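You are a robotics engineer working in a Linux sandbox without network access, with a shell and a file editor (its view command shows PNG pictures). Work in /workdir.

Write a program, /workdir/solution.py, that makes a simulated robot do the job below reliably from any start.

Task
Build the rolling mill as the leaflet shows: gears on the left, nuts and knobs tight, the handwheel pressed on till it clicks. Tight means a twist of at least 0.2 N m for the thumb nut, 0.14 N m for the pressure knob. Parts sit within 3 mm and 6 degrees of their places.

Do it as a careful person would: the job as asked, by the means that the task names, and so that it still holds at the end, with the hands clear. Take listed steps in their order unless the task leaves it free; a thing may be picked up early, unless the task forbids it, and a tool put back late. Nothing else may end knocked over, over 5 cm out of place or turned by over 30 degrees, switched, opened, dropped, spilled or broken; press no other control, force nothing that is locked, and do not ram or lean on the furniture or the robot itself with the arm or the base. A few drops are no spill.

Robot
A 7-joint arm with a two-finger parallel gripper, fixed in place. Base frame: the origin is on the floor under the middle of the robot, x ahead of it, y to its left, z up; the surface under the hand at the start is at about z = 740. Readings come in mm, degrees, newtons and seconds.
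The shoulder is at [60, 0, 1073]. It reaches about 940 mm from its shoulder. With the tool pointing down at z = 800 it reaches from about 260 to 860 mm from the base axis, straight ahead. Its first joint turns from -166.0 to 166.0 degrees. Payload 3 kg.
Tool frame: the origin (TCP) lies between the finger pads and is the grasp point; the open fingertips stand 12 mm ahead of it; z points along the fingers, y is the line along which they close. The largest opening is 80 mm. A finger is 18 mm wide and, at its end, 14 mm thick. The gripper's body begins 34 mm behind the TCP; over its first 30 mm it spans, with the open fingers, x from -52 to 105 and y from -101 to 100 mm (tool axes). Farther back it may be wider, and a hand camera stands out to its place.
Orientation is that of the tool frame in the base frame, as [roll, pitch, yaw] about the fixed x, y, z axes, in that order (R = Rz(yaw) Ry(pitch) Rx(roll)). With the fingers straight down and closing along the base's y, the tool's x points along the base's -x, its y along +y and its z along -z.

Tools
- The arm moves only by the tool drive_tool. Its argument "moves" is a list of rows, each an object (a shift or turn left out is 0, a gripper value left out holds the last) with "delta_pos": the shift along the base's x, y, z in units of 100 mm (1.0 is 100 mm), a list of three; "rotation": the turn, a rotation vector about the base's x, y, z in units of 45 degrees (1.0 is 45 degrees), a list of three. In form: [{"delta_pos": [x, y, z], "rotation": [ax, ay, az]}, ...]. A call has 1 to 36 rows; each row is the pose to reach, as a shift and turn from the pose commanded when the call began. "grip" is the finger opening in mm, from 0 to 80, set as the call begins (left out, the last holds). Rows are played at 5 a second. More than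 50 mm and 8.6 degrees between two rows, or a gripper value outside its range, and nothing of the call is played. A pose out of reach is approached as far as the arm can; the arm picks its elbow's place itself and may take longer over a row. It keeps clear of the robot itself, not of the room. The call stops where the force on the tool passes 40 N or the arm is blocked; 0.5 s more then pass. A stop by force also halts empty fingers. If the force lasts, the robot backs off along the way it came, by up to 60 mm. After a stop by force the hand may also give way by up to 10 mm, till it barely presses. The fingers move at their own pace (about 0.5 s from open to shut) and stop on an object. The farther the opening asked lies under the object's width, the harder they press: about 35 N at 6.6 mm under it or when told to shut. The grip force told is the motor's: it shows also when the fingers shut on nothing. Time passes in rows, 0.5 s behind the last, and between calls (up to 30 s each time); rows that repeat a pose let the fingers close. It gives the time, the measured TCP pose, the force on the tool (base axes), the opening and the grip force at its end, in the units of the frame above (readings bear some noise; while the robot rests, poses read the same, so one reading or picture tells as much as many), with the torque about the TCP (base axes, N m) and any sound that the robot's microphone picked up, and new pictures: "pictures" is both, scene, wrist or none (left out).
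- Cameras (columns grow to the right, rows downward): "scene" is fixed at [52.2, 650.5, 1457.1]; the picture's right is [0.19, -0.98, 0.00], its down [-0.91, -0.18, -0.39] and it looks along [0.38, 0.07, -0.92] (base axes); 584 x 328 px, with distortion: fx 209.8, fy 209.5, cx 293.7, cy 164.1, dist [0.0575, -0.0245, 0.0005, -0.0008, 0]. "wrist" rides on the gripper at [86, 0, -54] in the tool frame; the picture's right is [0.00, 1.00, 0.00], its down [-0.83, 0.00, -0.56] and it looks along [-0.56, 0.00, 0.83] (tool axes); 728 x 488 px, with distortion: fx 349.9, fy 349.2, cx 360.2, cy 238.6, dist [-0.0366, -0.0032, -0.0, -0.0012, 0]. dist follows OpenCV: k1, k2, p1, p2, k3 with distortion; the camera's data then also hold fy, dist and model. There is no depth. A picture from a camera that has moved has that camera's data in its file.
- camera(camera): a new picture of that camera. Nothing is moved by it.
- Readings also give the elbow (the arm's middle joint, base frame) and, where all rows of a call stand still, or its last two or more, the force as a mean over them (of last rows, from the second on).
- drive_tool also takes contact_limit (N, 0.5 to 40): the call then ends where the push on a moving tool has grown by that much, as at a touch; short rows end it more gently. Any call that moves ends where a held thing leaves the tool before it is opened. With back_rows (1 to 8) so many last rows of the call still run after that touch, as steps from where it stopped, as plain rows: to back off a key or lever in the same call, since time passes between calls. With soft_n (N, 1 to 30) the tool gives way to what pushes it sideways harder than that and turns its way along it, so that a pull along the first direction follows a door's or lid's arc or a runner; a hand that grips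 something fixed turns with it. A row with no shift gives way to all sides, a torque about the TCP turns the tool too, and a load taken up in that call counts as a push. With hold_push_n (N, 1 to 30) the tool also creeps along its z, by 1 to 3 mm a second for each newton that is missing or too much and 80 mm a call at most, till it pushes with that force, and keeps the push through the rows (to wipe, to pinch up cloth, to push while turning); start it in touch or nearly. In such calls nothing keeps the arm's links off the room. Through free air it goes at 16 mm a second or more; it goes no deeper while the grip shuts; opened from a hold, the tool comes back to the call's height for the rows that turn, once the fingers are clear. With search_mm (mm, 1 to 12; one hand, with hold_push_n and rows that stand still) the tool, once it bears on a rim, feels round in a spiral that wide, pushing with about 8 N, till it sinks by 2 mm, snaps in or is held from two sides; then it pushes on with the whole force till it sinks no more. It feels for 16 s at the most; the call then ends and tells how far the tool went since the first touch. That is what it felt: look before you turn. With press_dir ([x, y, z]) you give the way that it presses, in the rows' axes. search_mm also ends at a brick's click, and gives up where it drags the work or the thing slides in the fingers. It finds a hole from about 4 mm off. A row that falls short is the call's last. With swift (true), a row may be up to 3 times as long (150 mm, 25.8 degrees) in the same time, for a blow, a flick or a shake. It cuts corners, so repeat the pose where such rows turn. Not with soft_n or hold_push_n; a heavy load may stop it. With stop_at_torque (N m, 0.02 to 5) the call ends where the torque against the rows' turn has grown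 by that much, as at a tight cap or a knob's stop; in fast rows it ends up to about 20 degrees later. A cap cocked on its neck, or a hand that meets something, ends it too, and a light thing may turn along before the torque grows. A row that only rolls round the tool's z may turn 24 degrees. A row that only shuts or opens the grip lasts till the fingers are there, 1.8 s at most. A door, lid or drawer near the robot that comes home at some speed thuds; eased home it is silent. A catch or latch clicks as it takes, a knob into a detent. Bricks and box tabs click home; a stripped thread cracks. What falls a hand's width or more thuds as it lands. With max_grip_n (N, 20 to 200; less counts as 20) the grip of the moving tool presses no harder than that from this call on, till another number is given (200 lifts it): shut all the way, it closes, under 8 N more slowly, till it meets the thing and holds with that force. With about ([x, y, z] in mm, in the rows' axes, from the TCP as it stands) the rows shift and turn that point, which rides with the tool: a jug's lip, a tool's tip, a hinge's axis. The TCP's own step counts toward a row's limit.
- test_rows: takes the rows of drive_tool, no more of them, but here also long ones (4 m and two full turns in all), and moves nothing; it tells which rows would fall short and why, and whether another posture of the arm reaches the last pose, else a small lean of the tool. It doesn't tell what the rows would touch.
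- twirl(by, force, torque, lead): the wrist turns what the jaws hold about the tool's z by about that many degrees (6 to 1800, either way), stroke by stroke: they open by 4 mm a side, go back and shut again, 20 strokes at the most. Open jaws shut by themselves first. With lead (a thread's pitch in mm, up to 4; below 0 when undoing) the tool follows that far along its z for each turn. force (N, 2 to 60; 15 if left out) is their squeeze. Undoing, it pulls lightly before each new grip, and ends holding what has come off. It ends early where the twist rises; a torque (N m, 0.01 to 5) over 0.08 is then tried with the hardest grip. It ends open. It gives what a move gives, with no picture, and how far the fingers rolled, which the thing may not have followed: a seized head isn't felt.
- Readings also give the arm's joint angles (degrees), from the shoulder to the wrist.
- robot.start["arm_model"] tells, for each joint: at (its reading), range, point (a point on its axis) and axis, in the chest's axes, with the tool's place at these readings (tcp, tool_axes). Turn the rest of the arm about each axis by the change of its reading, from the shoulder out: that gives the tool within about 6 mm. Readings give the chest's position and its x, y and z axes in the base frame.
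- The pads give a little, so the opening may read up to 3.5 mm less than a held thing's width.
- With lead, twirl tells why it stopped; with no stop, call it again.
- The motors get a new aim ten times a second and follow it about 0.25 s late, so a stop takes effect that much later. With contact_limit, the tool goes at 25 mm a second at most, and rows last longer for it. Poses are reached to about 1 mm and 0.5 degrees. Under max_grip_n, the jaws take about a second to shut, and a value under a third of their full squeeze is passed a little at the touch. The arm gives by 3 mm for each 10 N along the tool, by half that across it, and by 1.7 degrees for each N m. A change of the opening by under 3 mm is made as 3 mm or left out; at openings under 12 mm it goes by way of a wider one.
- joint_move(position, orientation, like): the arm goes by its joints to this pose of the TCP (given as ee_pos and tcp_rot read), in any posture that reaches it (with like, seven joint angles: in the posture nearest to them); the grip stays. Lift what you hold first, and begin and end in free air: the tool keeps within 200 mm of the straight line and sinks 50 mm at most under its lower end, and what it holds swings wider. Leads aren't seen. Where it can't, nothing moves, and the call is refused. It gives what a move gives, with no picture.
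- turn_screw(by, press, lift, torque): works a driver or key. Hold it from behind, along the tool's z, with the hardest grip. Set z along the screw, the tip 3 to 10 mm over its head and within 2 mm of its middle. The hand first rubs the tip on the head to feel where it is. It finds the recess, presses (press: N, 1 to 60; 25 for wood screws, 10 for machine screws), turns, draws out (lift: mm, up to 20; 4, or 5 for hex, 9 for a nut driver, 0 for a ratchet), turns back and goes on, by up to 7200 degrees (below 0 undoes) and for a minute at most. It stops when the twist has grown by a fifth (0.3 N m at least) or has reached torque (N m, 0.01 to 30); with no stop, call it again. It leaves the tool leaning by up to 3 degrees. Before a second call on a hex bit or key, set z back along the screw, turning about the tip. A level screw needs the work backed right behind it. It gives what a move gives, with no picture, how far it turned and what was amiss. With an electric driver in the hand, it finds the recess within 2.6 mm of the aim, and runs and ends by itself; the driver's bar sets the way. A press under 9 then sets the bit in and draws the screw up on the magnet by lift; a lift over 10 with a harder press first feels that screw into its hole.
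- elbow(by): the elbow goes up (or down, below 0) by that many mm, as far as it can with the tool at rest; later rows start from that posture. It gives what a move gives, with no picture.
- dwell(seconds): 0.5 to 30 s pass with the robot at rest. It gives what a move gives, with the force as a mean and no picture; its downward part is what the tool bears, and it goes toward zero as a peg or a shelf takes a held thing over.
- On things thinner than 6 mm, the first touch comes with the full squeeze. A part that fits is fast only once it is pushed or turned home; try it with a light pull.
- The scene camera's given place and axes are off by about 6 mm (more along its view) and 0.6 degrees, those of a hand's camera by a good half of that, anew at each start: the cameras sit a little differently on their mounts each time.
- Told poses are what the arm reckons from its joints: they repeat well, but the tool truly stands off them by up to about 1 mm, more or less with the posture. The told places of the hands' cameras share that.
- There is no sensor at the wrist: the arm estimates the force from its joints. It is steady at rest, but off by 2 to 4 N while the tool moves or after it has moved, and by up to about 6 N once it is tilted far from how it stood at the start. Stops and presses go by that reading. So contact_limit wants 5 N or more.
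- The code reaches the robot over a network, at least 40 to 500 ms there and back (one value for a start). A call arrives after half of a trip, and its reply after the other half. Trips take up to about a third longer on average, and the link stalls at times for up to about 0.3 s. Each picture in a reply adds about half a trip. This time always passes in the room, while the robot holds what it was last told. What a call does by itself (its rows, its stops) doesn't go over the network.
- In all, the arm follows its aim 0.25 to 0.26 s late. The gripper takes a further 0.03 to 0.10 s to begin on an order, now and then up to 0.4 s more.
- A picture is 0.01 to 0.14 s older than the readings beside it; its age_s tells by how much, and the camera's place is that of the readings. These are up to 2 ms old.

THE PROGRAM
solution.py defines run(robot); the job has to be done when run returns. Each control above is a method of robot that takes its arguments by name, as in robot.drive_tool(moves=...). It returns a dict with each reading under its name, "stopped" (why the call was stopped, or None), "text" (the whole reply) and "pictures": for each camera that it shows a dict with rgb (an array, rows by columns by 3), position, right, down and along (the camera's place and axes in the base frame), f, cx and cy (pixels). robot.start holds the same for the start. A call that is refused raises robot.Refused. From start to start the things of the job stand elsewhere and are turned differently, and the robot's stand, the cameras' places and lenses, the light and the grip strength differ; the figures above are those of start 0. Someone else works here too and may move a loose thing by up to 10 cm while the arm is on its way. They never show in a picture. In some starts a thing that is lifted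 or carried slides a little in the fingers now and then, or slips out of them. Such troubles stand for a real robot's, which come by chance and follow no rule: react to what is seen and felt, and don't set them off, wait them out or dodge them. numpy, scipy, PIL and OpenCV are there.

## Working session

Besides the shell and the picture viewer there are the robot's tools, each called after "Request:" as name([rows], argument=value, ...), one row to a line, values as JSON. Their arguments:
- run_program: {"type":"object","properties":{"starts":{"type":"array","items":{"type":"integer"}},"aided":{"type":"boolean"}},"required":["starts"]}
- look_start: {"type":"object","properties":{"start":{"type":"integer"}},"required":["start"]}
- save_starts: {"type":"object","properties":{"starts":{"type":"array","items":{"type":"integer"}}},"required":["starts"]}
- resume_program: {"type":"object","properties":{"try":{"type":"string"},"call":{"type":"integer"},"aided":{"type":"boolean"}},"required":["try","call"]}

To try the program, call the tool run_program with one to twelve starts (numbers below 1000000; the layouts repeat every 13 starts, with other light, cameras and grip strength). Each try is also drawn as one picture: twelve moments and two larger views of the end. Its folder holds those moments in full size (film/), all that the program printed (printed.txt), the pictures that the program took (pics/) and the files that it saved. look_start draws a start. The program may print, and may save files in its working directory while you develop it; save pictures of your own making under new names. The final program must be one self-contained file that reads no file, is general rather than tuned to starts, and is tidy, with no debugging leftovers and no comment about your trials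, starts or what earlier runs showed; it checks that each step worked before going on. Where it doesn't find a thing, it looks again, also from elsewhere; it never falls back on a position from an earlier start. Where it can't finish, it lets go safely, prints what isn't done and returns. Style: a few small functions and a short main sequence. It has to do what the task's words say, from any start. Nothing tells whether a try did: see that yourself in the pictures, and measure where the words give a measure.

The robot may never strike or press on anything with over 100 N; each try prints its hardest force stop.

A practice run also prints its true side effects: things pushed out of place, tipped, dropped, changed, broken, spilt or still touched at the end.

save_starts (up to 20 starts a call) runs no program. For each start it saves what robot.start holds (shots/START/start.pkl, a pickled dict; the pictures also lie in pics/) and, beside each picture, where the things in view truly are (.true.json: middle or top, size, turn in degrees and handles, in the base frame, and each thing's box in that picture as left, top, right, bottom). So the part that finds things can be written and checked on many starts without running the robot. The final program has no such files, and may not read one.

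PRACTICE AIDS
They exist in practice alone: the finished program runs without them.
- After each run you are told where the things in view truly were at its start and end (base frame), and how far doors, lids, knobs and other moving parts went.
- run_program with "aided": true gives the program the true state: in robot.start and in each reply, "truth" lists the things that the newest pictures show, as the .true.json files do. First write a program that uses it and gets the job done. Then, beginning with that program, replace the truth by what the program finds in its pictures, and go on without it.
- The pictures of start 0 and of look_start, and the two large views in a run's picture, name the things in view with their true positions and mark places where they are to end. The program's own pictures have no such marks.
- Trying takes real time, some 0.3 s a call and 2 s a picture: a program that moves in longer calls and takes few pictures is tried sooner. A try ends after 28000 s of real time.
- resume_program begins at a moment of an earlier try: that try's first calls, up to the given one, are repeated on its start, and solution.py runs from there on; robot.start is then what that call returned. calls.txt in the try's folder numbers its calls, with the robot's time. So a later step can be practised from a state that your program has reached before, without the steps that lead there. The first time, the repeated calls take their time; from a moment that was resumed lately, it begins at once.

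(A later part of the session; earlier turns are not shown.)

```bash
cd /workdir; cat dev/lib.py dev/e7.py dev/fake.py dev/p2.py dev/pv.py dev/truth.py; echo ------; cat dev/exp_head.py dev/e2.py dev/e3.py dev/e4.py dev/e5.py dev/e6.py
```

```text
import pickle,glob,sys,time,os
for f in sorted(glob.glob('/workdir/src/[a-z]_*.py')): exec(compile(open(f).read(),f,'exec'))
np.set_printoptions(precision=2,suppress=True,linewidth=170)
KINDS={'short bearing':'short','tall bearing':'tall','black bearing':'black','grooved roller':'grooved','plain roller':'plain','mill bridge':'bridge','thumb nut':'nut','pressure knob':'knob','red handwheel':'wheel','screw holder':'holder','roller rest':'rest','leaflet':'leaflet'}
CAMPOSE=pose(np.array([[0,1,0],[-.827,0,-.562],[-.562,0,.827]]).T,(86,0,-54))
def mkview(p,gap=80,mount=np.eye(4)):
    axes=np.array([p["right"],p["down"],p["along"]]).T
    v=View(p,mount,pose(axes,p['position'])@inv(CAMPOSE),gap); v.rgb=np.asarray(p['rgb']); return v
def rgb_of(v): return v.rgb if hasattr(v,'rgb') else ((v.tone/15.8)**2-4).clip(0,255)
def edge_px(v,items):
    pts=[np.zeros((0,2))]
    for sh,T in items:
        P=moved(T,sh.seen_from(moved(inv(T),v.eye))[:,:3]); pts.append(v.pixels(P))
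    return np.vstack(pts)
def whole(v,things,k=1):
    im=cv2.resize((255*(rgb_of(v)[...,::-1]/255)**.75).astype(np.uint8),None,fx=k,fy=k); im=np.ascontiguousarray(im)
    m=cv2.resize(v.counts,im.shape[1::-1])==0; im[m]=im[m]*.6
    for p in edge_px(v,[(t.shape,t.frame) for t in things]): cv2.circle(im,tuple(np.round((p+.5)*k*16-8).astype(int)),6,(255,255,0),-1,cv2.LINE_8,4)
    for t in things: cv2.putText(im,t.kind,tuple((v.pixels(t.middle)*k+(12,-12)).astype(int)),0,.4,(0,255,255),1)
    return im
def overlay(v,items,pad=15,size=300,flip=False):
    pts=edge_px(v,items)
    if len(pts)==0: return np.zeros((size,size,3),np.uint8)
    lo=pts.min(0)-pad;hi=pts.max(0)+pad;c=(lo+hi)/2;k=size/(hi-lo).max()
    n=size; s=-k if flip else k
    M=np.array([[s,0,n/2-s*c[0]],[0,s,n/2-s*c[1]]])
    im=cv2.warpAffine((255*(rgb_of(v)[...,::-1]/255)**.75).astype(np.uint8),M,(n,n),flags=cv2.INTER_CUBIC)
    for p in pts@M[:,:2].T+M[:,2]: cv2.circle(im,tuple(np.round(p*16).astype(int)),12,(255,255,0),-1,cv2.LINE_AA,4)
    return im
def sheet(ims,name='/workdir/dev/a.png',n=3):
    ims=list(ims); ims+= [np.zeros_like(ims[0])]*((-len(ims))%n)
    cv2.imwrite(name,np.vstack([np.hstack(ims[i:i+n]) for i in range(0,len(ims),n)]))
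def text(im,s): cv2.putText(im,s,(3,13),0,.45,(0,255,255),1); return im
def compare(things,truth):
    out=[]; used=set()
    for t in truth:
        k=KINDS[t['name']]; c=np.array(t['centre']); m=[x for x in things if x.kind==k and norm(x.middle-c)<15]
        if not m: out.append(f'MISSING {k}{c}'); continue
        x=m[0]; used.add(id(x)); tilt=angle(x.frame[:3,2],(0,0,1)); v=getattr(x,'verdict',None)
        bad=norm(x.middle-c)>6 or (k not in('grooved','plain') and abs(tilt-t['tilt'])>8)
        if bad or (v and (v.paint<.65 or v.edges<.5)): out.append(f"{'BAD ' if bad else ''}{k} d{norm(x.middle-c):.1f} t{tilt:.0f}/{t['tilt']}"+(f" p{v.paint:.2f} e{v.edges:.2f}" if v else ''))
    out+=[f'EXTRA {x.kind}{x.middle.round()}' for x in things if id(x) not in used and x.kind not in('mill','leaflet','rest','holder')]
    return out

def load_survey(f):
    LOG,mount,things,start=pickle.load(open(f,'rb')); vs=[]
    for p,tool,gap,tr in LOG: v=View(p,mount,tool,gap); vs.append(v)
    truth=list({(t['name'],tuple(t['centre'])):t for *_,tr in LOG for t in tr if t['name']!='leaflet'}.values())
    return vs,truth,[fr for k,fr,_ in things if k=='mill'][0],start


import pickle,time
LOG=[]
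def run(robot):
    arm,bench=Arm(robot),Bench(); look=Arm.look; cam=robot.camera
    def lk(self):
        r=cam(camera='wrist'); LOG.append((r['pictures']['wrist'],self.tool,self.gap,r.get('truth'))); return View(r["pictures"]["wrist"], self.mount, self.tool, self.gap)
    Arm.look=lk
    try:
        t=time.process_time(); views=find_mill(arm,bench); print('mill',len(LOG),bench.one('mill').frame[:3,3].round(1),arm.mount[:3,3].round(1),rotvec(arm.mount).round(2),round(time.process_time()-t))
        survey(arm,bench,views); print(len(LOG),bench.missing(),round(time.process_time()-t),arm.reply['time_s'])
    finally:
        pickle.dump((LOG,arm.mount,[(t.kind,t.frame,t.shape.half) for t in bench.things],{k:v for k,v in robot.start.items() if k!='pictures'}),open('survey.pkl','wb'))
# a kinematic stand-in for the robot, to catch slips of the pen offline
exec(open('dev/lib.py').read())
st=pickle.load(open('shots/0/start.pkl','rb')); J=Joints(st)
class R: start=st
a=Arm(R()); b=Bench(); t=time.time()
g=aimed(np.array([300,500,740.]),235,0,480); print(g, np.allclose((g@LENS)[:3,2],(0,0,-1)))
print(Ways(a,b).route([g]),time.time()-t)
for G in (g,turn(z=30)@turn(y=90)@DOWN,turn(10,20,30)):
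    yaw=heading(G[:3,0]); level=turn(z=-yaw)@G
    tilts=[heading((level[1,1],-level[1,2])),heading((level[0,0],-level[2,0])),yaw]
    print(abs(Rotation.from_euler('xyz',tilts,degrees=True).as_matrix()-G[:3,:3]).max())
exec(open('dev/lib.py').read())
ims=[]
for s in map(int,sys.argv[1:]):
    vs,truth,M,start=load_survey(sorted(glob.glob(f'runs/*_start{s}/survey.pkl'))[-1]); t0=time.time()
    b=Bench(); b.table=find_table(vs); mill=Thing('mill',M,SHAPES['mill'],False); b.things=[mill]; b.note_leaflet(vs); L=b.one('leaflet')
    b.search(vs[8:]+vs[:8],COUNTS); t3=time.time()
    print(s,f'{t3-t0:.1f}s leaf',L and ((inv(mill.frame)@L.frame)[:2,3].round(),int(L.shape.half[0]*2),round(heading((inv(mill.frame)@L.frame)[:,0]))),b.missing(),compare(b.things,truth),flush=True)
    ims+=[whole(v,b.things,.65) for v in vs[4:]]
    pickle.dump((b.table.low,[(t.kind,t.frame,t.shape.half) for t in b.things],start),open(f'dev/bench{s}.pkl','wb'))
sheet(ims[:10],n=4)
# pv.py RUN first:last | n,n,n  [scale] [cols] [crop]
import cv2,glob,sys,numpy as np
d=glob.glob(f'runs/{sys.argv[1]}_*')[0]
fs=sorted(glob.glob(d+'/pics/*wrist.png'))
a=sys.argv[2]
fs=fs[slice(*[int(x) if x else None for x in a.split(':')])] if ':' in a else [fs[int(i)] for i in a.split(',')]
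k=float(sys.argv[3]) if len(sys.argv)>3 else .7; n=int(sys.argv[4]) if len(sys.argv)>4 else 4
crop={'f':(0,488,0,728),'m':(88,488,100,620),'h':(188,488,160,560)}[sys.argv[5] if len(sys.argv)>5 else 'm']
ims=[]
for f in fs:
    i=cv2.resize(cv2.imread(f)[crop[0]:crop[1],crop[2]:crop[3]][::-1,::-1],None,fx=k,fy=k,interpolation=cv2.INTER_CUBIC if k>1 else cv2.INTER_AREA)
    i=(255*(i/255.)**.75).astype(np.uint8); cv2.putText(i,f.split('/')[-1][:3],(3,14),0,.5,(0,255,255),1); ims.append(i)
ims+=[ims[0]*0]*((-len(ims))%n)
cv2.imwrite('dev/a.png',np.vstack([np.hstack(ims[i:i+n]) for i in range(0,len(ims),n)]))
import json,numpy as np
for i in range(13):
    d={}
    for c in ('scene','wrist'):
        for t in json.load(open(f'shots/{i}/pics/000_{c}.true.json'))['things']:
            d[(t['name'],tuple(t['centre']))]=t
    print(i,' | '.join(f"{''.join(w[:2] for w in k[0].split())} {int(t['centre'][0])},{int(t['centre'][1])},{int(t['centre'][2])} y{int(t['yaw'])}"+(f" t{t['tilt']}" if t['tilt'] else '') for k,t in sorted(d.items())))
    ks=set()
    for t in d.values(): ks|=set(t.keys())
print(ks)
------

import pickle,re
np.set_printoptions(precision=2,suppress=True,linewidth=170)
I6=np.eye(6); FLAT=I6[[0,1,5]]
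def say(a,tag,M=None):
    T=a.tool if M is None else inv(M)@a.tool
    extra=[l for l in a.reply['text'].split('\n') if not re.match(r'(time_s|ee_pos|tcp_rot|contact_force|torque|finger_|joint|elbow|chest|mean force|pictures|stops so)',l)]
    print(tag,T[:3,3].round(1),'F',a.force,'gap',a.gap,*extra)
CAM=np.array([86.,0,-54]); ALONG=np.array([-0.562,0,0.827])
def eye(target,az,tilt,dist):
    R=turn(z=az)@turn(y=-tilt)@DOWN
    return shift(*target)@R@shift(*(-ALONG*dist-CAM))
class X(Arm):
    def __init__(s,robot,M):
        super().__init__(robot); s.M=M
    def above(a,G,z):
        H=G.copy();H[2,3]=max(z,G[2,3]);d=H[:2,3]-(60,0);H[:2,3]+=unit(d)*max(0,350-norm(d));return H
    def up(a,z=960): a.line(a.above(a.tool,z))
    def goto(a,G,*on,h=960):
        a.up(h); a.swing(a.above(G,h),*on); a.settle(G)
    def s(a,t): say(a,t,a.M)
    def pick(a,P,rel,gap,sym=True):
        G=P@rel
        if sym and G[0,0]>0.3 : G=P@turn(z=180)@rel
        for i in range(2):
            a.goto(shift(z=45)@G); a.grip(gap); a.settle(G,15); a.grip(0); a.s('grip'); a.line(shift(z=40)@a.tool,step=10); a.s('lift'); a.up(); a.s('up')
            if a.gap>3: break
    def press(a,G,tag,lim=32,n=5,step=6):
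        for i in range(n):
            z=a.tool[2,3]; a.line(G if i==0 else shift(z=G[2,3]-z)@a.tool,step=step); a.s(tag)
            if a.reply['stopped'] or a.force[2]>lim or a.tool[2,3]<G[2,3]+.4 : break
    def seat(a,side,top,th=45):
        R=turn(z=90-90*side)@turn(y=th)@DOWN
        u=max(SIDE,58.5+28*np.cos(np.radians(th))-46*np.sin(np.radians(th)))
        G=a.M@shift(side*u,-27,top)@R@shift(9,0,-12)
        a.goto(shift(z=95)@G,G); a.grip(40); a.settle(shift(z=26)@G); print(a.reply['joint angles'],'goal',(inv(a.M)@G)[:3,3]); a.look()
        a.press(shift(z=-2)@G,'seat',n=3,lim=26); a.up()
M12=shift(529.75,164.4,740)@turn(z=-90.05)
def where(a,name,near):
    r=a.robot.camera(camera='wrist'); tr=r.get('truth') or []
    ts=[t for t in tr if t['name']==name]
    if not ts: print('not seen',name,[t['name'] for t in tr]); return None
    t=min(ts,key=lambda t:norm(np.array(t['centre'][:2])-near[:2])); print("   ",t["centre"],t["yaw"],t["tilt"]); return t
def tpick(a,name,xy,rel,gap,yaw=-90,z=740,h=900):
    for i in range(3):
        G=shift(*xy,z)@turn(z=yaw)@rel
        a.goto(shift(z=45)@G,h=h); t=where(a,name,np.array(xy))
        if t is None: continue
        if norm(np.array(t['centre'][:2])-xy)>3: xy=t['centre'][:2]; continue
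        a.grip(gap); a.settle(G,15); a.grip(0); a.s('grip'); a.line(shift(z=50)@a.tool,step=10); a.s('lift')
        if a.gap>3: return
def roll(a,deg,step=24,wait=0,tail=2,**o):
    n=int(np.ceil(abs(deg)/step)); ax=a.tool[:3,2]
    rows=[{}]*wait+[{'rotation':(ax*deg*(i+1)/n/45).tolist()} for i in range(n)]
    a.note(a.robot.drive_tool(moves=rows+rows[-1:]*tail,**o))
def tr(a,name,zmin=0):
    return [(x['centre'],x['yaw'],x['tilt']) for x in a.robot.camera(camera='wrist')['truth'] if x['name']==name and x['centre'][2]>zmin]
def roll(a,deg,step=24,wait=0,tail=2,**o):
    n=int(np.ceil(abs(deg)/step)); ax=a.tool[:3,2]
    rows=[{}]*wait+[{'rotation':(ax*deg*(i+1)/n/45).tolist()} for i in range(n)]
    a.note(a.robot.drive_tool(moves=rows+rows[-1:]*tail,**o))
def st(a,tag,n=1):
    T=inv(a.M)@a.tool
    t=[a.reply['torque'][2]]+[a.robot.dwell(seconds=.5)['torque'][2] for i in range(n)]
    y=[x['yaw'] for x in a.robot.camera(camera='wrist')['truth'] if x['name']=='thumb nut' and x['centre'][2]>800]
    print(tag,T[2,3].round(1),a.force[2],a.gap,'tq',t,'q7',a.reply['joint angles'][6],'yaw',y,(a.reply['stopped'] or '')[:22],a.reply.get('heard',''))
def run(robot):
    a=X(robot,M12); M=a.M; st(a,'start')
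    a.line(shift(z=3.5)@a.tool); a.grip(0); st(a,'shut')
    roll(a,40); st(a,'40')
    for step,T in ((2,.2),(2,.25),(2,.3),(2,.4),(2,.5),(2,.7),(8,.4),(8,.5),(8,.7),(8,1.),(24,.7),(24,1.),(24,1.5)):
        roll(a,48,step=step,stop_at_torque=T); st(a,f's{step} T{T}')
        a.grip(34); roll(a,-150-a.reply['joint angles'][6]); st(a,'   open',0); a.grip(0)
    a.grip(34)
def inframe(P,free):
    R=P[:3,:3]; return np.c_[free[:,:3]@R,free[:,3:]@R]
def run(robot):
    a=X(robot,M12); M=a.M; K=SHAPES['knob']
    P=shift(539,-219,759.4)@turn(z=38)@turn(y=72)
    vs=[]
    for az in (-40,):
        a.goto(eye((525,-230,750),az,-10,170)); vs.append(a.look())
    P,q=fit(vs,K,P,inframe(P,FLAT),blurs=(8,6,4,3,2,1.5,1,1)); print(P,q)
    az=heading(P[:3,2]); c=moved(P,(0,0,-6.3))
    G=shift(*c)@turn(z=az)@turn(y=30)@DOWN; print('tip clearance',moved(G,[(-9,0,12),(9,0,12)]))
    a.goto(G@shift(z=-50),G); a.grip(50); a.settle(G,15); a.grip(0); a.s('grip'); rel=inv(a.tool)@P
    a.line(shift(z=60)@a.tool,step=10); a.s('lift'); v=a.look()
    P2,q=fit([v],K,a.tool@rel,I6[:5]); print(rel,inv(a.tool)@P2,q)
    P2,q=fit([v],K,a.tool@rel,np.array([[1,0,0,0,0,0],[0,0,1,0,0,0],[0,0,0,0,1,0]])); rel=inv(a.tool)@P2; print(rel,q)
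    H=M@shift(SIDE,0,175)@turn(z=90+150)@inv(rel)
    a.goto(H,H,h=940); a.s('over'); a.look()
    a.line(shift(z=-25)@H,step=2,contact_limit=6); a.s('touch'); print((inv(M)@a.tool@rel)[:3,3],tr(a,'pressure knob',800))
    a.grip(45); a.s('open'); print(tr(a,'pressure knob',800)); a.line(a.tool@shift(z=-40),step=10); print(tr(a,'pressure knob',800))
    G=M@shift(SIDE,0,163)@turn(z=180)@DOWN
    a.goto(shift(z=30)@G); print(tr(a,'pressure knob',800))
def run(robot):
    a=X(robot,M12); M=a.M; K=SHAPES['knob']
    rel=inv(a.tool)@shift(538.1,-218.2,759.4)@turn(z=37)@turn(y=72); 
    rel=np.array([[-.742,0,-.67,-3.0],[0,1,0,0],[.67,0,-.742,-5.],[0,0,0,1]]); rel[:3,:3]=Rotation.from_matrix(rel[:3,:3]).as_matrix()
    a.s('start')
    H=shift(570+35,-140,815)@turn(z=180)@inv(rel); print(H,moved(H,(92,0,-64)),a.joints.posture(H,shift(z=-20)@H))
    a.goto(H,H,h=880); a.s('over'); a.look()
    a.line(shift(z=-25)@H,step=2,contact_limit=6); a.s('touch'); print((a.tool@rel)[:3,3],tr(a,'pressure knob'))
    a.grip(48); a.line(a.tool@shift(z=-40),step=10); print(tr(a,'pressure knob'))
    rel=shift(z=-3)@turn(z=180)@DOWN
    G=shift(605,-140,795.5)@turn(z=-90)@rel
    a.goto(shift(z=40)@G,h=880); a.look(); a.settle(G,10); a.grip(0); a.s('grip'); a.line(shift(z=40)@a.tool,step=10); v=a.look()
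    P,q=fit([v],K,a.tool@inv(rel),I6[[0,1,3,4]]); print(inv(a.tool)@P,q)
    G=M@shift(SIDE,0,175)@rel; a.up(930); a.swing(shift(z=10)@G); roll(a,-170-a.reply['joint angles'][6]); G=pose((turn(z=heading(-a.tool[:3,0]))@DOWN)[:3,:3],G[:3,3]); a.settle(G); a.look()
    a.line(shift(z=-20)@G,step=2,contact_limit=6); a.s('touch'); tot=0
    for i in range(14):
        if i: roll(a,-170-a.reply['joint angles'][6]); a.line(shift(z=-.9)@a.tool); a.grip(0)
        q=a.reply['joint angles'][6]
        roll(a,260,step=16,stop_at_torque=.3); tot+=a.reply['joint angles'][6]-q; s=a.reply['stopped']; a.s(f'turn {tot:.0f}'); a.grip(42); k=tr(a,'pressure knob',800); print(k)
        if s: break
        if not k[0][2]<10: return
    for T in (.3,.35,.4,.5):
        roll(a,-150-a.reply['joint angles'][6]); a.grip(0); q=a.reply['joint angles'][6]
        roll(a,45,step=3,stop_at_torque=T); print(T,round(a.reply['joint angles'][6]-q),a.reply['stopped'],a.reply.get('heard')); a.grip(42); print(tr(a,'pressure knob',800))
    a.up()
    rel=shift(z=27)@turn(z=180)@DOWN
    tpick(a,'red handwheel',(453,-39),rel,45,h=960); v=a.look(); W=SHAPES['wheel']
    P,q=fit([v],W,a.tool@inv(rel),I6[:3]); print((inv(a.tool)@P)[:3,3],q)
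    H=M@shift(100,0,77)@turn(y=90)@turn(z=180)@rel
    print(H[:3,0], a.joints.posture(H,H@shift(z=35)))
    a.up(); a.swing(shift(z=120)@H@shift(z=-20),H,H@shift(z=35)); a.settle(H,15); a.s('before'); print(a.reply['joint angles']); a.look()
    if a.reply['stopped']: return
    a.line(H@shift(z=30),step=2,contact_limit=7); a.s('touch'); print(tr(a,'red handwheel'))
    for i in range(12):
        a.line(a.tool@shift(z=2),step=2); a.s('push')
        if abs(a.force).max()>30 or a.reply['stopped'] or 'click' in a.reply['text']: break
    print(tr(a,'red handwheel'),tr(a,'plain roller'))
    a.grip(45); a.line(a.tool@shift(z=-40),step=10); a.look(); a.up(); a.look()
def run(robot):
    a=X(robot,M12); M=a.M
    print(tr(a,'pressure knob',800))
    for i in range(4):
        robot.dwell(seconds=5); print(tr(a,'pressure knob',800))
def run(robot):
    a=X(robot,M12); out=[]
    a.line(a.above(a.tool,1130))
    for b in (90,55,20,-15):
        t=moved(shift(60,0,740)@turn(z=b),(520,0,0))
        a.swing(eye(t,b+180,-34,480)); r=robot.camera(camera='wrist'); out.append((r['pictures']['wrist'],r['truth']))
    pickle.dump(out,open('fan.pkl','wb'))
```

View /workdir/start0/pics/000_scene.png

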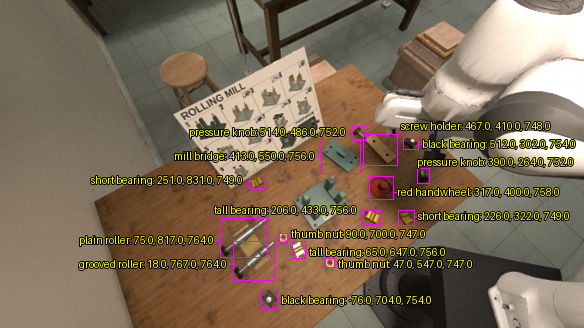

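```bash
cd /workdir; ls runs; ls runs/* | head -60; cat shots/3/pics/*wrist.true.json | head -c 3000
```

```text
002_start1
003_start12
004_start12
005_start12
006_start12
007_start12
008_start12
009_start12
010_start12
011_start12
012_start12
013_start12
014_start12
015_start12
016_start12
017_start12
018_start12
019_start12
020_start12
021_start12
022_start12
023_start12
024_start13
024_start14
024_start15
024_start16
024_start17
024_start18
024_start19
024_start20
024_start21
024_start22
024_start23
024_start24
025_start13
025_start14
025_start15
025_start16
025_start17
025_start18
025_start19
025_start20
025_start21
025_start22
025_start23
025_start24
runs/002_start1:
pics

runs/003_start12:
calls.txt
film
film.png
pics
printed.txt
shots.pkl
solution.py

runs/004_start12:
calls.txt
film
film.png
pics
printed.txt
shots.pkl
solution.py

runs/005_start12:
calls.txt
film
film.png
pics
printed.txt
shots.pkl
solution.py

runs/006_start12:
calls.txt
film
film.png
pics
printed.txt
solution.py

runs/007_start12:
calls.txt
film
film.png
pics
printed.txt
solution.py

runs/008_start12:
calls.txt
film
film.png
pics
printed.txt
solution.py

runs/009_start12:
calls.txt
film
film.png
pics
printed.txt
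{"time_s": 0.0, "things": [{"name": "short bearing", "centre": [153.0, 597.0, 749.0], "size": [25.0, 40.0, 18.0], "yaw": -169.0, "tilt": 0, "foot_top_z": [740.0, 758.0]}, {"name": "tall bearing", "centre": [27.0, 700.0, 756.0], "size": [25.0, 40.0, 33.0], "yaw": 53.0, "tilt": 0, "foot_top_z": [740.0, 773.0]}, {"name": "black bearing", "centre": [82.0, 630.0, 754.0], "size": [25.0, 40.0, 28.0], "yaw": 126.0, "tilt": 0, "foot_top_z": [740.0, 768.0]}, {"name": "short bearing", "centre": [638.0, 559.0, 749.0], "size": [25.0, 40.0, 18.0], "yaw": -154.0, "tilt": 0, "foot_top_z": [740.0, 758.0], "box": [555, 261, 587, 287]}, {"name": "tall bearing", "centre": [439.0, 308.0, 756.0], "size": [25.0, 40.0, 33.0], "yaw": 69.0, "tilt": 0, "foot_top_z": [740.0, 773.0], "box": [413, 131, 450, 176]}, {"name": "black bearing", "centre": [521.0, 497.0, 754.0], "size": [25.0, 40.0, 28.0], "yaw": 97.0, "tilt": 0, "foot_top_z": [740.0, 768.0], "box": [542, 194, 570, 226]}, {"name": "grooved roller", "centre": [101.0, 765.0, 764.0], "size": [32.0, 32.0, 133.0], "yaw": 26.0, "tilt": 90, "foot_top_z": [747.0, 780.0]}, {"name": "plain roller", "centre": [171.0, 791.0, 764.0], "size": [32.0, 32.0, 156.0], "yaw": -151.0, "tilt": 90, "foot_top_z": [747.0, 780.0]}, {"name": "mill bridge", "centre": [469.0, 556.0, 756.0], "size": [124.0, 73.0, 32.0], "yaw": 41.0, "tilt": 0, "foot_top_z": [740.0, 772.0], "box": [563, 120, 652, 223]}, {"name": "thumb nut", "centre": [107.0, 477.0, 747.0], "size": [26.0, 26.0, 15.0], "yaw": -84.0, "tilt": 0, "foot_top_z": [740.0, 755.0]}, {"name": "pressure knob", "centre": [548.0, 318.0, 752.0], "size": [34.0, 34.0, 51.0], "yaw": -54.0, "tilt": 72, "foot_top_z": [727.0, 777.0], "box": [413, 208, 449, 237]}, {"name": "thumb nut", "centre": [203.0, 572.0, 747.0], "size":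 [26.0, 26.0, 15.0], "yaw": -138.0, "tilt": 0, "foot_top_z": [740.0, 755.0]}, {"name": "pressure knob", "centre": [610.0, 490.0, 770.0], "size": [34.0, 34.0, 51.0], "yaw": -49.0, "tilt": 0, "foot_top_z": [744.0, 795.0], "box": [530, 258, 558, 288]}, {"name": "red handwheel", "centre": [347.0, 402.0, 758.0], "size": [84.0, 82.0, 36.0], "yaw": -30.0, "tilt": 0, "foot_top_z": [740.0, 776.0], "box": [482, 31, 560, 112]}]}
```

```bash
cd /workdir; export OMP_NUM_THREADS=1; python3 dev/truth.py; for r in 005 006 007 008; do echo "== $r"; sed -n '/^def run/,$p' runs/${r}_start12/solution.py | head -50; done
```

```text
0 blbe -76,704,754 y150 | blbe 512,302,754 y148 | grro 18,767,764 y46 t90 | mibr 413,550,756 y-122 | plro 75,817,764 y-130 t90 | prkn 390,264,752 y-55 t72 | prkn 514,486,752 y-130 t72 | reha 317,400,758 y-61 | scho 467,410,748 y-45 | shbe 226,322,749 y-58 | shbe 251,831,749 y-142 | tabe 65,647,756 y-52 | tabe 206,433,756 y-19 | thnu 47,547,747 y-38 | thnu 90,700,747 y140
1 blbe 396,743,754 y-68 | blbe 493,207,754 y112 | grro 154,771,764 y39 t90 | mibr 536,573,756 y48 | plro 217,812,764 y-138 t90 | prkn 681,284,752 y-40 t72 | prkn 727,554,752 y-3 t72 | reha 445,483,758 y-46 | shbe 53,701,749 y70 | shbe 554,315,749 y151 | tabe 150,595,756 y-148 | tabe 460,349,756 y38 | thnu 199,524,747 y-148 | thnu 245,591,747 y14
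2 blbe -29,723,754 y-103 | blbe 403,269,754 y143 | grro 151,702,764 y54 t90 | mibr 445,501,756 y94 | plro 200,758,764 y-123 t90 | prkn 462,355,770 y-47 | prkn 509,291,752 y-116 t72 | reha 346,338,758 y-144 | scho 488,379,748 y-47 | shbe 135,487,749 y-24 | shbe 194,453,749 y-64 | tabe 78,657,756 y87 | tabe 256,276,756 y-129 | thnu 79,524,747 y-63 | thnu 295,408,747 y-38
3 blbe 82,630,754 y126 | blbe 521,497,754 y97 | grro 101,765,764 y26 t90 | mibr 469,556,756 y41 | plro 171,791,764 y-151 t90 | prkn 548,318,752 y-54 t72 | prkn 610,490,770 y-49 | reha 347,402,758 y-30 | shbe 153,597,749 y-169 | shbe 638,559,749 y-154 | tabe 27,700,756 y53 | tabe 439,308,756 y69 | thnu 107,477,747 y-84 | thnu 203,572,747 y-138
4 blbe 394,275,754 y-6 | blbe 469,662,754 y144 | grro 172,747,764 y55 t90 | mibr 542,558,756 y-42 | plro 220,804,764 y-122 t90 | prkn 579,367,770 y-16 | prkn 612,468,752 y55 t72 | reha 441,397,758 y-43 | shbe 145,645,749 y-139 | shbe 682,378,749 y-136 | tabe 60,630,756 y72 | tabe 372,444,756 y-179 | thnu 196,596,747 y5 | thnu 234,637,747 y-136
5 blbe 233,443,754 y-26 | blbe 327,653,754 y65 | grro 125,747,764 y52 t90 | mibr 467,508,756 y-68 | plro 176,802,764 y-124 t90 | prkn 431,200,752 y32 t72 | prkn 450,300,770 y-35 | reha 347,405,758 y-25 | scho 430,272,748 y-35 | shbe 8,572,749 y-85 | shbe 420,635,749 y79 | tabe 174,474,756 y-116 | tabe 289,330,756 y65 | thnu 38,486,747 y-57 | thnu 68,551,747 y107
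6 blbe -77,796,754 y149 | blbe 572,401,754 y-141 | grro 46,769,764 y35 t90 | mibr 436,525,756 y45 | plro 111,806,764 y-142 t90 | prkn 473,335,752 y-173 t72 | prkn 577,559,752 y108 t72 | reha 332,403,758 y-63 | scho 467,410,748 y-45 | shbe 327,665,749 y-119 | shbe 424,244,749 y126 | tabe 286,755,756 y-136 | tabe 370,606,756 y83 | thnu 25,580,747 y27 | thnu 214,430,747 y117
7 blbe 290,249,754 y-127 | blbe 357,629,754 y-76 | grro 142,731,764 y29 t90 | mibr 434,536,756 y-78 | plro 210,761,764 y-148 t90 | prkn 355,191,752 y-98 t72 | prkn 469,393,752 y117 t73 | reha 320,431,758 y-65 | scho 512,356,748 y-45 | shbe 4,583,749 y66 | shbe 238,388,749 y-116 | tabe 93,638,756 y-35 | tabe 226,474,756 y49 | thnu 84,496,747 y-107 | thnu 114,453,747 y135
8 blbe 385,397,754 y-129 | blbe 450,-65,754 y174 | grro 621,413,764 y-16 t90 | mibr 687,-59,756 y-175 | plro 691,385,764 y167 t90 | prkn 553,-97,752 y-128 t72 | prkn 714,-252,752 y-37 t72 | reha 530,6,758 y-80 | shbe 393,78,749 y-81 | shbe 508,543,749 y71 | tabe 694,259,756 y-115 | tabe 728,161,756 y-103 | thnu 479,158,747 y-71 | thnu 514,284,747 y-120
9 blbe 426,-28,754 y-96 | blbe 490,516,754 y-174 | grro 602,540,764 y-3 t90 | mibr 682,105,756 y-175 | plro 677,529,764 y180 t90 | prkn 559,32,759 y72 t96 | prkn 613,-45,770 y-118 | reha 533,139,758 y-116 | shbe 383,358,749 y-124 | shbe 446,419,749 y161 | tabe 478,342,756 y-31 | tabe 726,301,756 y178 | thnu 393,455,747 y-155 | thnu 440,210,747 y69
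10 blbe 707,482,754 y0 | blbe 789,-30,754 y89 | grro 523,435,764 y28 t90 | mibr 625,105,756 y-5 | plro 592,464,764 y-149 t90 | prkn 419,-92,752 y177 t72 | prkn 702,-130,752 y-86 t72 | reha 429,105,758 y-34 | scho 620,-40,748 y-90 | shbe 546,627,749 y111 | shbe 683,194,749 y-52 | tabe 375,229,756 y6 | tabe 738,320,756 y46 | thnu 391,312,747 y-63 | thnu 474,304,747 y-19
11 blbe 370,560,754 y109 | blbe 396,226,754 y160 | grro 512,621,764 y-7 t90 | mibr 622,224,756 y-91 | plro 585,605,764 y176 t90 | prkn 510,16,752 y163 t72 | prkn 752,140,752 y152 t72 | reha 490,214,758 y94 | shbe 349,407,749 y-80 | shbe 387,287,749 y-124 | tabe 408,723,756 y-119 | tabe 642,381,756 y-59 | thnu 425,477,747 y166 | thnu 434,399,747 y-109
12 blbe 559,369,754 y-90 | blbe 707,99,754 y-64 | grro 411,376,764 y1 t90 | mibr 609,5,756 y-89 | plro 485,369,764 y-176 t90 | prkn 520,-234,752 y-102 t72 | prkn 714,-129,752 y69 t72 | reha 453,-39,758 y-89 | scho 570,-140,748 y-90 | shbe 349,-161,749 y108 | shbe 647,270,749 y158 | tabe 350,-46,756 y-64 | tabe 691,187,756 y56 | thnu 328,163,747 y57 | thnu 387,134,747 y126
{'box', 'foot_top_z', 'centre', 'name', 'size', 'yaw', 'tilt'}
== 005
def run(robot):
    a=Arm(robot)
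    p=robot.start['pictures']['scene']
    c=np.array(p['position'])+330*np.array(p['along'])
    z=np.array(p['down']); x=np.array(p['right']); al=np.array(p['along'])
    out=[]
    R0=np.array([x,np.cross(z,x),z]).T
    a.go([380,-150,1200])
    for ang in (0,90,180,270,45):
        R=R0@rz(ang)
        try:
            r=robot.joint_move(position=list(c+z*50),orientation=list(Rot.from_matrix(R).as_euler('xyz',degrees=True)))
        except robot.Refused as e:
            print('refused',ang,e); continue
        print(ang,r['text'] if ang==0 else r['joint angles'])
        if ang==180: robot.drive_tool(moves=[{}],grip=25)
        r2=robot.camera(camera='scene')
        print(r2.keys())
        out.append((r2['pictures']['scene'],r['ee_pos'],r['tcp_rot']))
    pickle.dump(out,open('shots.pkl','wb'))
== 006
def run(robot):
    a=Arm(robot)
    M=shift(529.75,164.4,740)@turn(z=-90.05)
    def up(z=960): a.line(pose(a.tool[:3,:3],np.r_[a.tool[:2,3],max(z,a.tool[2,3])]))
    def goto(G,h=960):
        up(h); H=G.copy();H[2,3]=max(h,G[2,3]); a.swing(H,G); 
    for k,(P,side) in enumerate(((shift(348.95,-160.95,740)@turn(z=108.1),1),(shift(647,270,740)@turn(z=158),-1))):
        rel=shift(z=17)@turn(z=90)@DOWN
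        G=P@rel
        if a.joints.posture(G) is None or G[0,0]>0: G=P@turn(z=180)@rel
        goto(G); say(a,'swing'); print(a.reply['text'] if k==0 else '')
        a.grip(45); a.settle(shift(z=40)@G); a.settle(G,15); say(a,'at grasp'); print(G[:3,3])
        a.grip(0); say(a,'grip')
        up(); say(a,'lifted'); a.look()
        Q=M@shift(side*SIDE,0,0)
        H=Q@shift(z=112)@rel
        goto(H); a.settle(H); say(a,'hover',M); a.look()
        a.line(Q@shift(z=86)@rel,step=3,contact_limit=8); say(a,'in',M); a.look()
        a.line(Q@shift(z=50)@rel,step=3,contact_limit=6); say(a,'touch',M); a.look()
        a.grip(None or 0); say(a,'still',M)
        a.line(shift(z=3)@a.tool); say(a,'back',M)
        a.grip(34); say(a,'open',M); a.look()
        up(); a.look()
== 007
def run(robot):
    a=Arm(robot)
    M=shift(529.75,164.4,740)@turn(z=-90.05)
    say(a,'start',M)
    rel=shift(z=17)@turn(z=90)@DOWN
    Q=M@shift(SIDE,0,0)
    a.settle(Q@shift(z=106)@rel); say(a,'hover',M)
    for i in range(14):
        r=a.note(robot.drive_tool(moves=[{'delta_pos':[0,0,-0.01]}]+[{'delta_pos':[0,0,-0.02]}]*3)); say(a,i,M)
        if r['stopped'] or a.force[2]>28: break
    a.look()
    a.grip(34); say(a,'open',M); a.look()
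    a.line(shift(z=80)@a.tool); a.look()
== 008
def run(robot):
    a=Arm(robot)
    M=shift(529.75,164.4,740)@turn(z=-90.05)
    def up(z=960): a.line(pose(a.tool[:3,:3],np.r_[a.tool[:2,3],max(z,a.tool[2,3])]))
    def goto(G,*on,h=960):
        up(h); H=G.copy();H[2,3]=max(h,G[2,3]); a.swing(H,G,*on); a.settle(G)
    def tip(): return moved(inv(M)@a.tool,[0,0,12])
    def down(n,dz,lim=30,tag=''):
        for i in range(n):
            r=a.note(robot.drive_tool(moves=[{'delta_pos':[0,0,-dz/200]}]+[{'delta_pos':[0,0,-dz/100]}]*3)); print(tag,tip(),a.force,r['torque'],r['stopped'] or '')
            if r['stopped'] or a.force[2]>lim: break
    a.grip(0)
    for side in (-1,1):
        G=M@shift(side*SIDE,0,124+12)@turn(z=90)@DOWN
        goto(G); a.line(shift(z=-36)@G,step=5); print('top',tip(),a.force)
    down(8,2,lim=26,tag='studs')
    up(); a.look()
    # outside, right
    R=turn(z=180)@turn(y=-50)@DOWN
    G=M@shift(70,0,100)@R@shift(9,0,-12)
    goto(G,shift(z=-60)@G); print('out',tip(),a.force,a.reply['joint angles'])
    a.line(M@shift(45,0,96)@R@shift(9,0,-12),step=3,contact_limit=6); print('touch post',moved(inv(M)@a.tool,[-9,0,12]),a.force,a.reply['stopped']); a.look()
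    u=moved(inv(M)@a.tool,[-9,0,12])[0]
    a.line(M@shift(u+3,0,96)@R@shift(9,0,-12))
    down(14,5,tag='outside'); a.look()
    up()
    # inside, left
    R=turn(z=180)@turn(y=-18)@DOWN
    G=M@shift(-30,0,130)@R@shift(-9,0,-12)
    goto(G,shift(z=-90)@G)
    a.line(M@shift(-25,0,52)@R@shift(-9,0,-12),step=5,contact_limit=6);print('in down',moved(inv(M)@a.tool,[9,0,12]),a.force,a.reply['stopped'])
    a.line(M@shift(-45,0,52)@R@shift(-9,0,-12),step=3,contact_limit=6); print('touch post',moved(inv(M)@a.tool,[9,0,12]),a.force,a.reply['stopped']); a.look()
    a.line(M@shift(-28,0,52)@R@shift(-9,0,-12)); a.line(M@shift(-28,0,100)@R@shift(-9,0,-12))
    a.settle(M@shift(-40,0,100)@R@shift(-9,0,-12))
    down(14,5,tag='inside'); a.look()
    up(); a.look()
```

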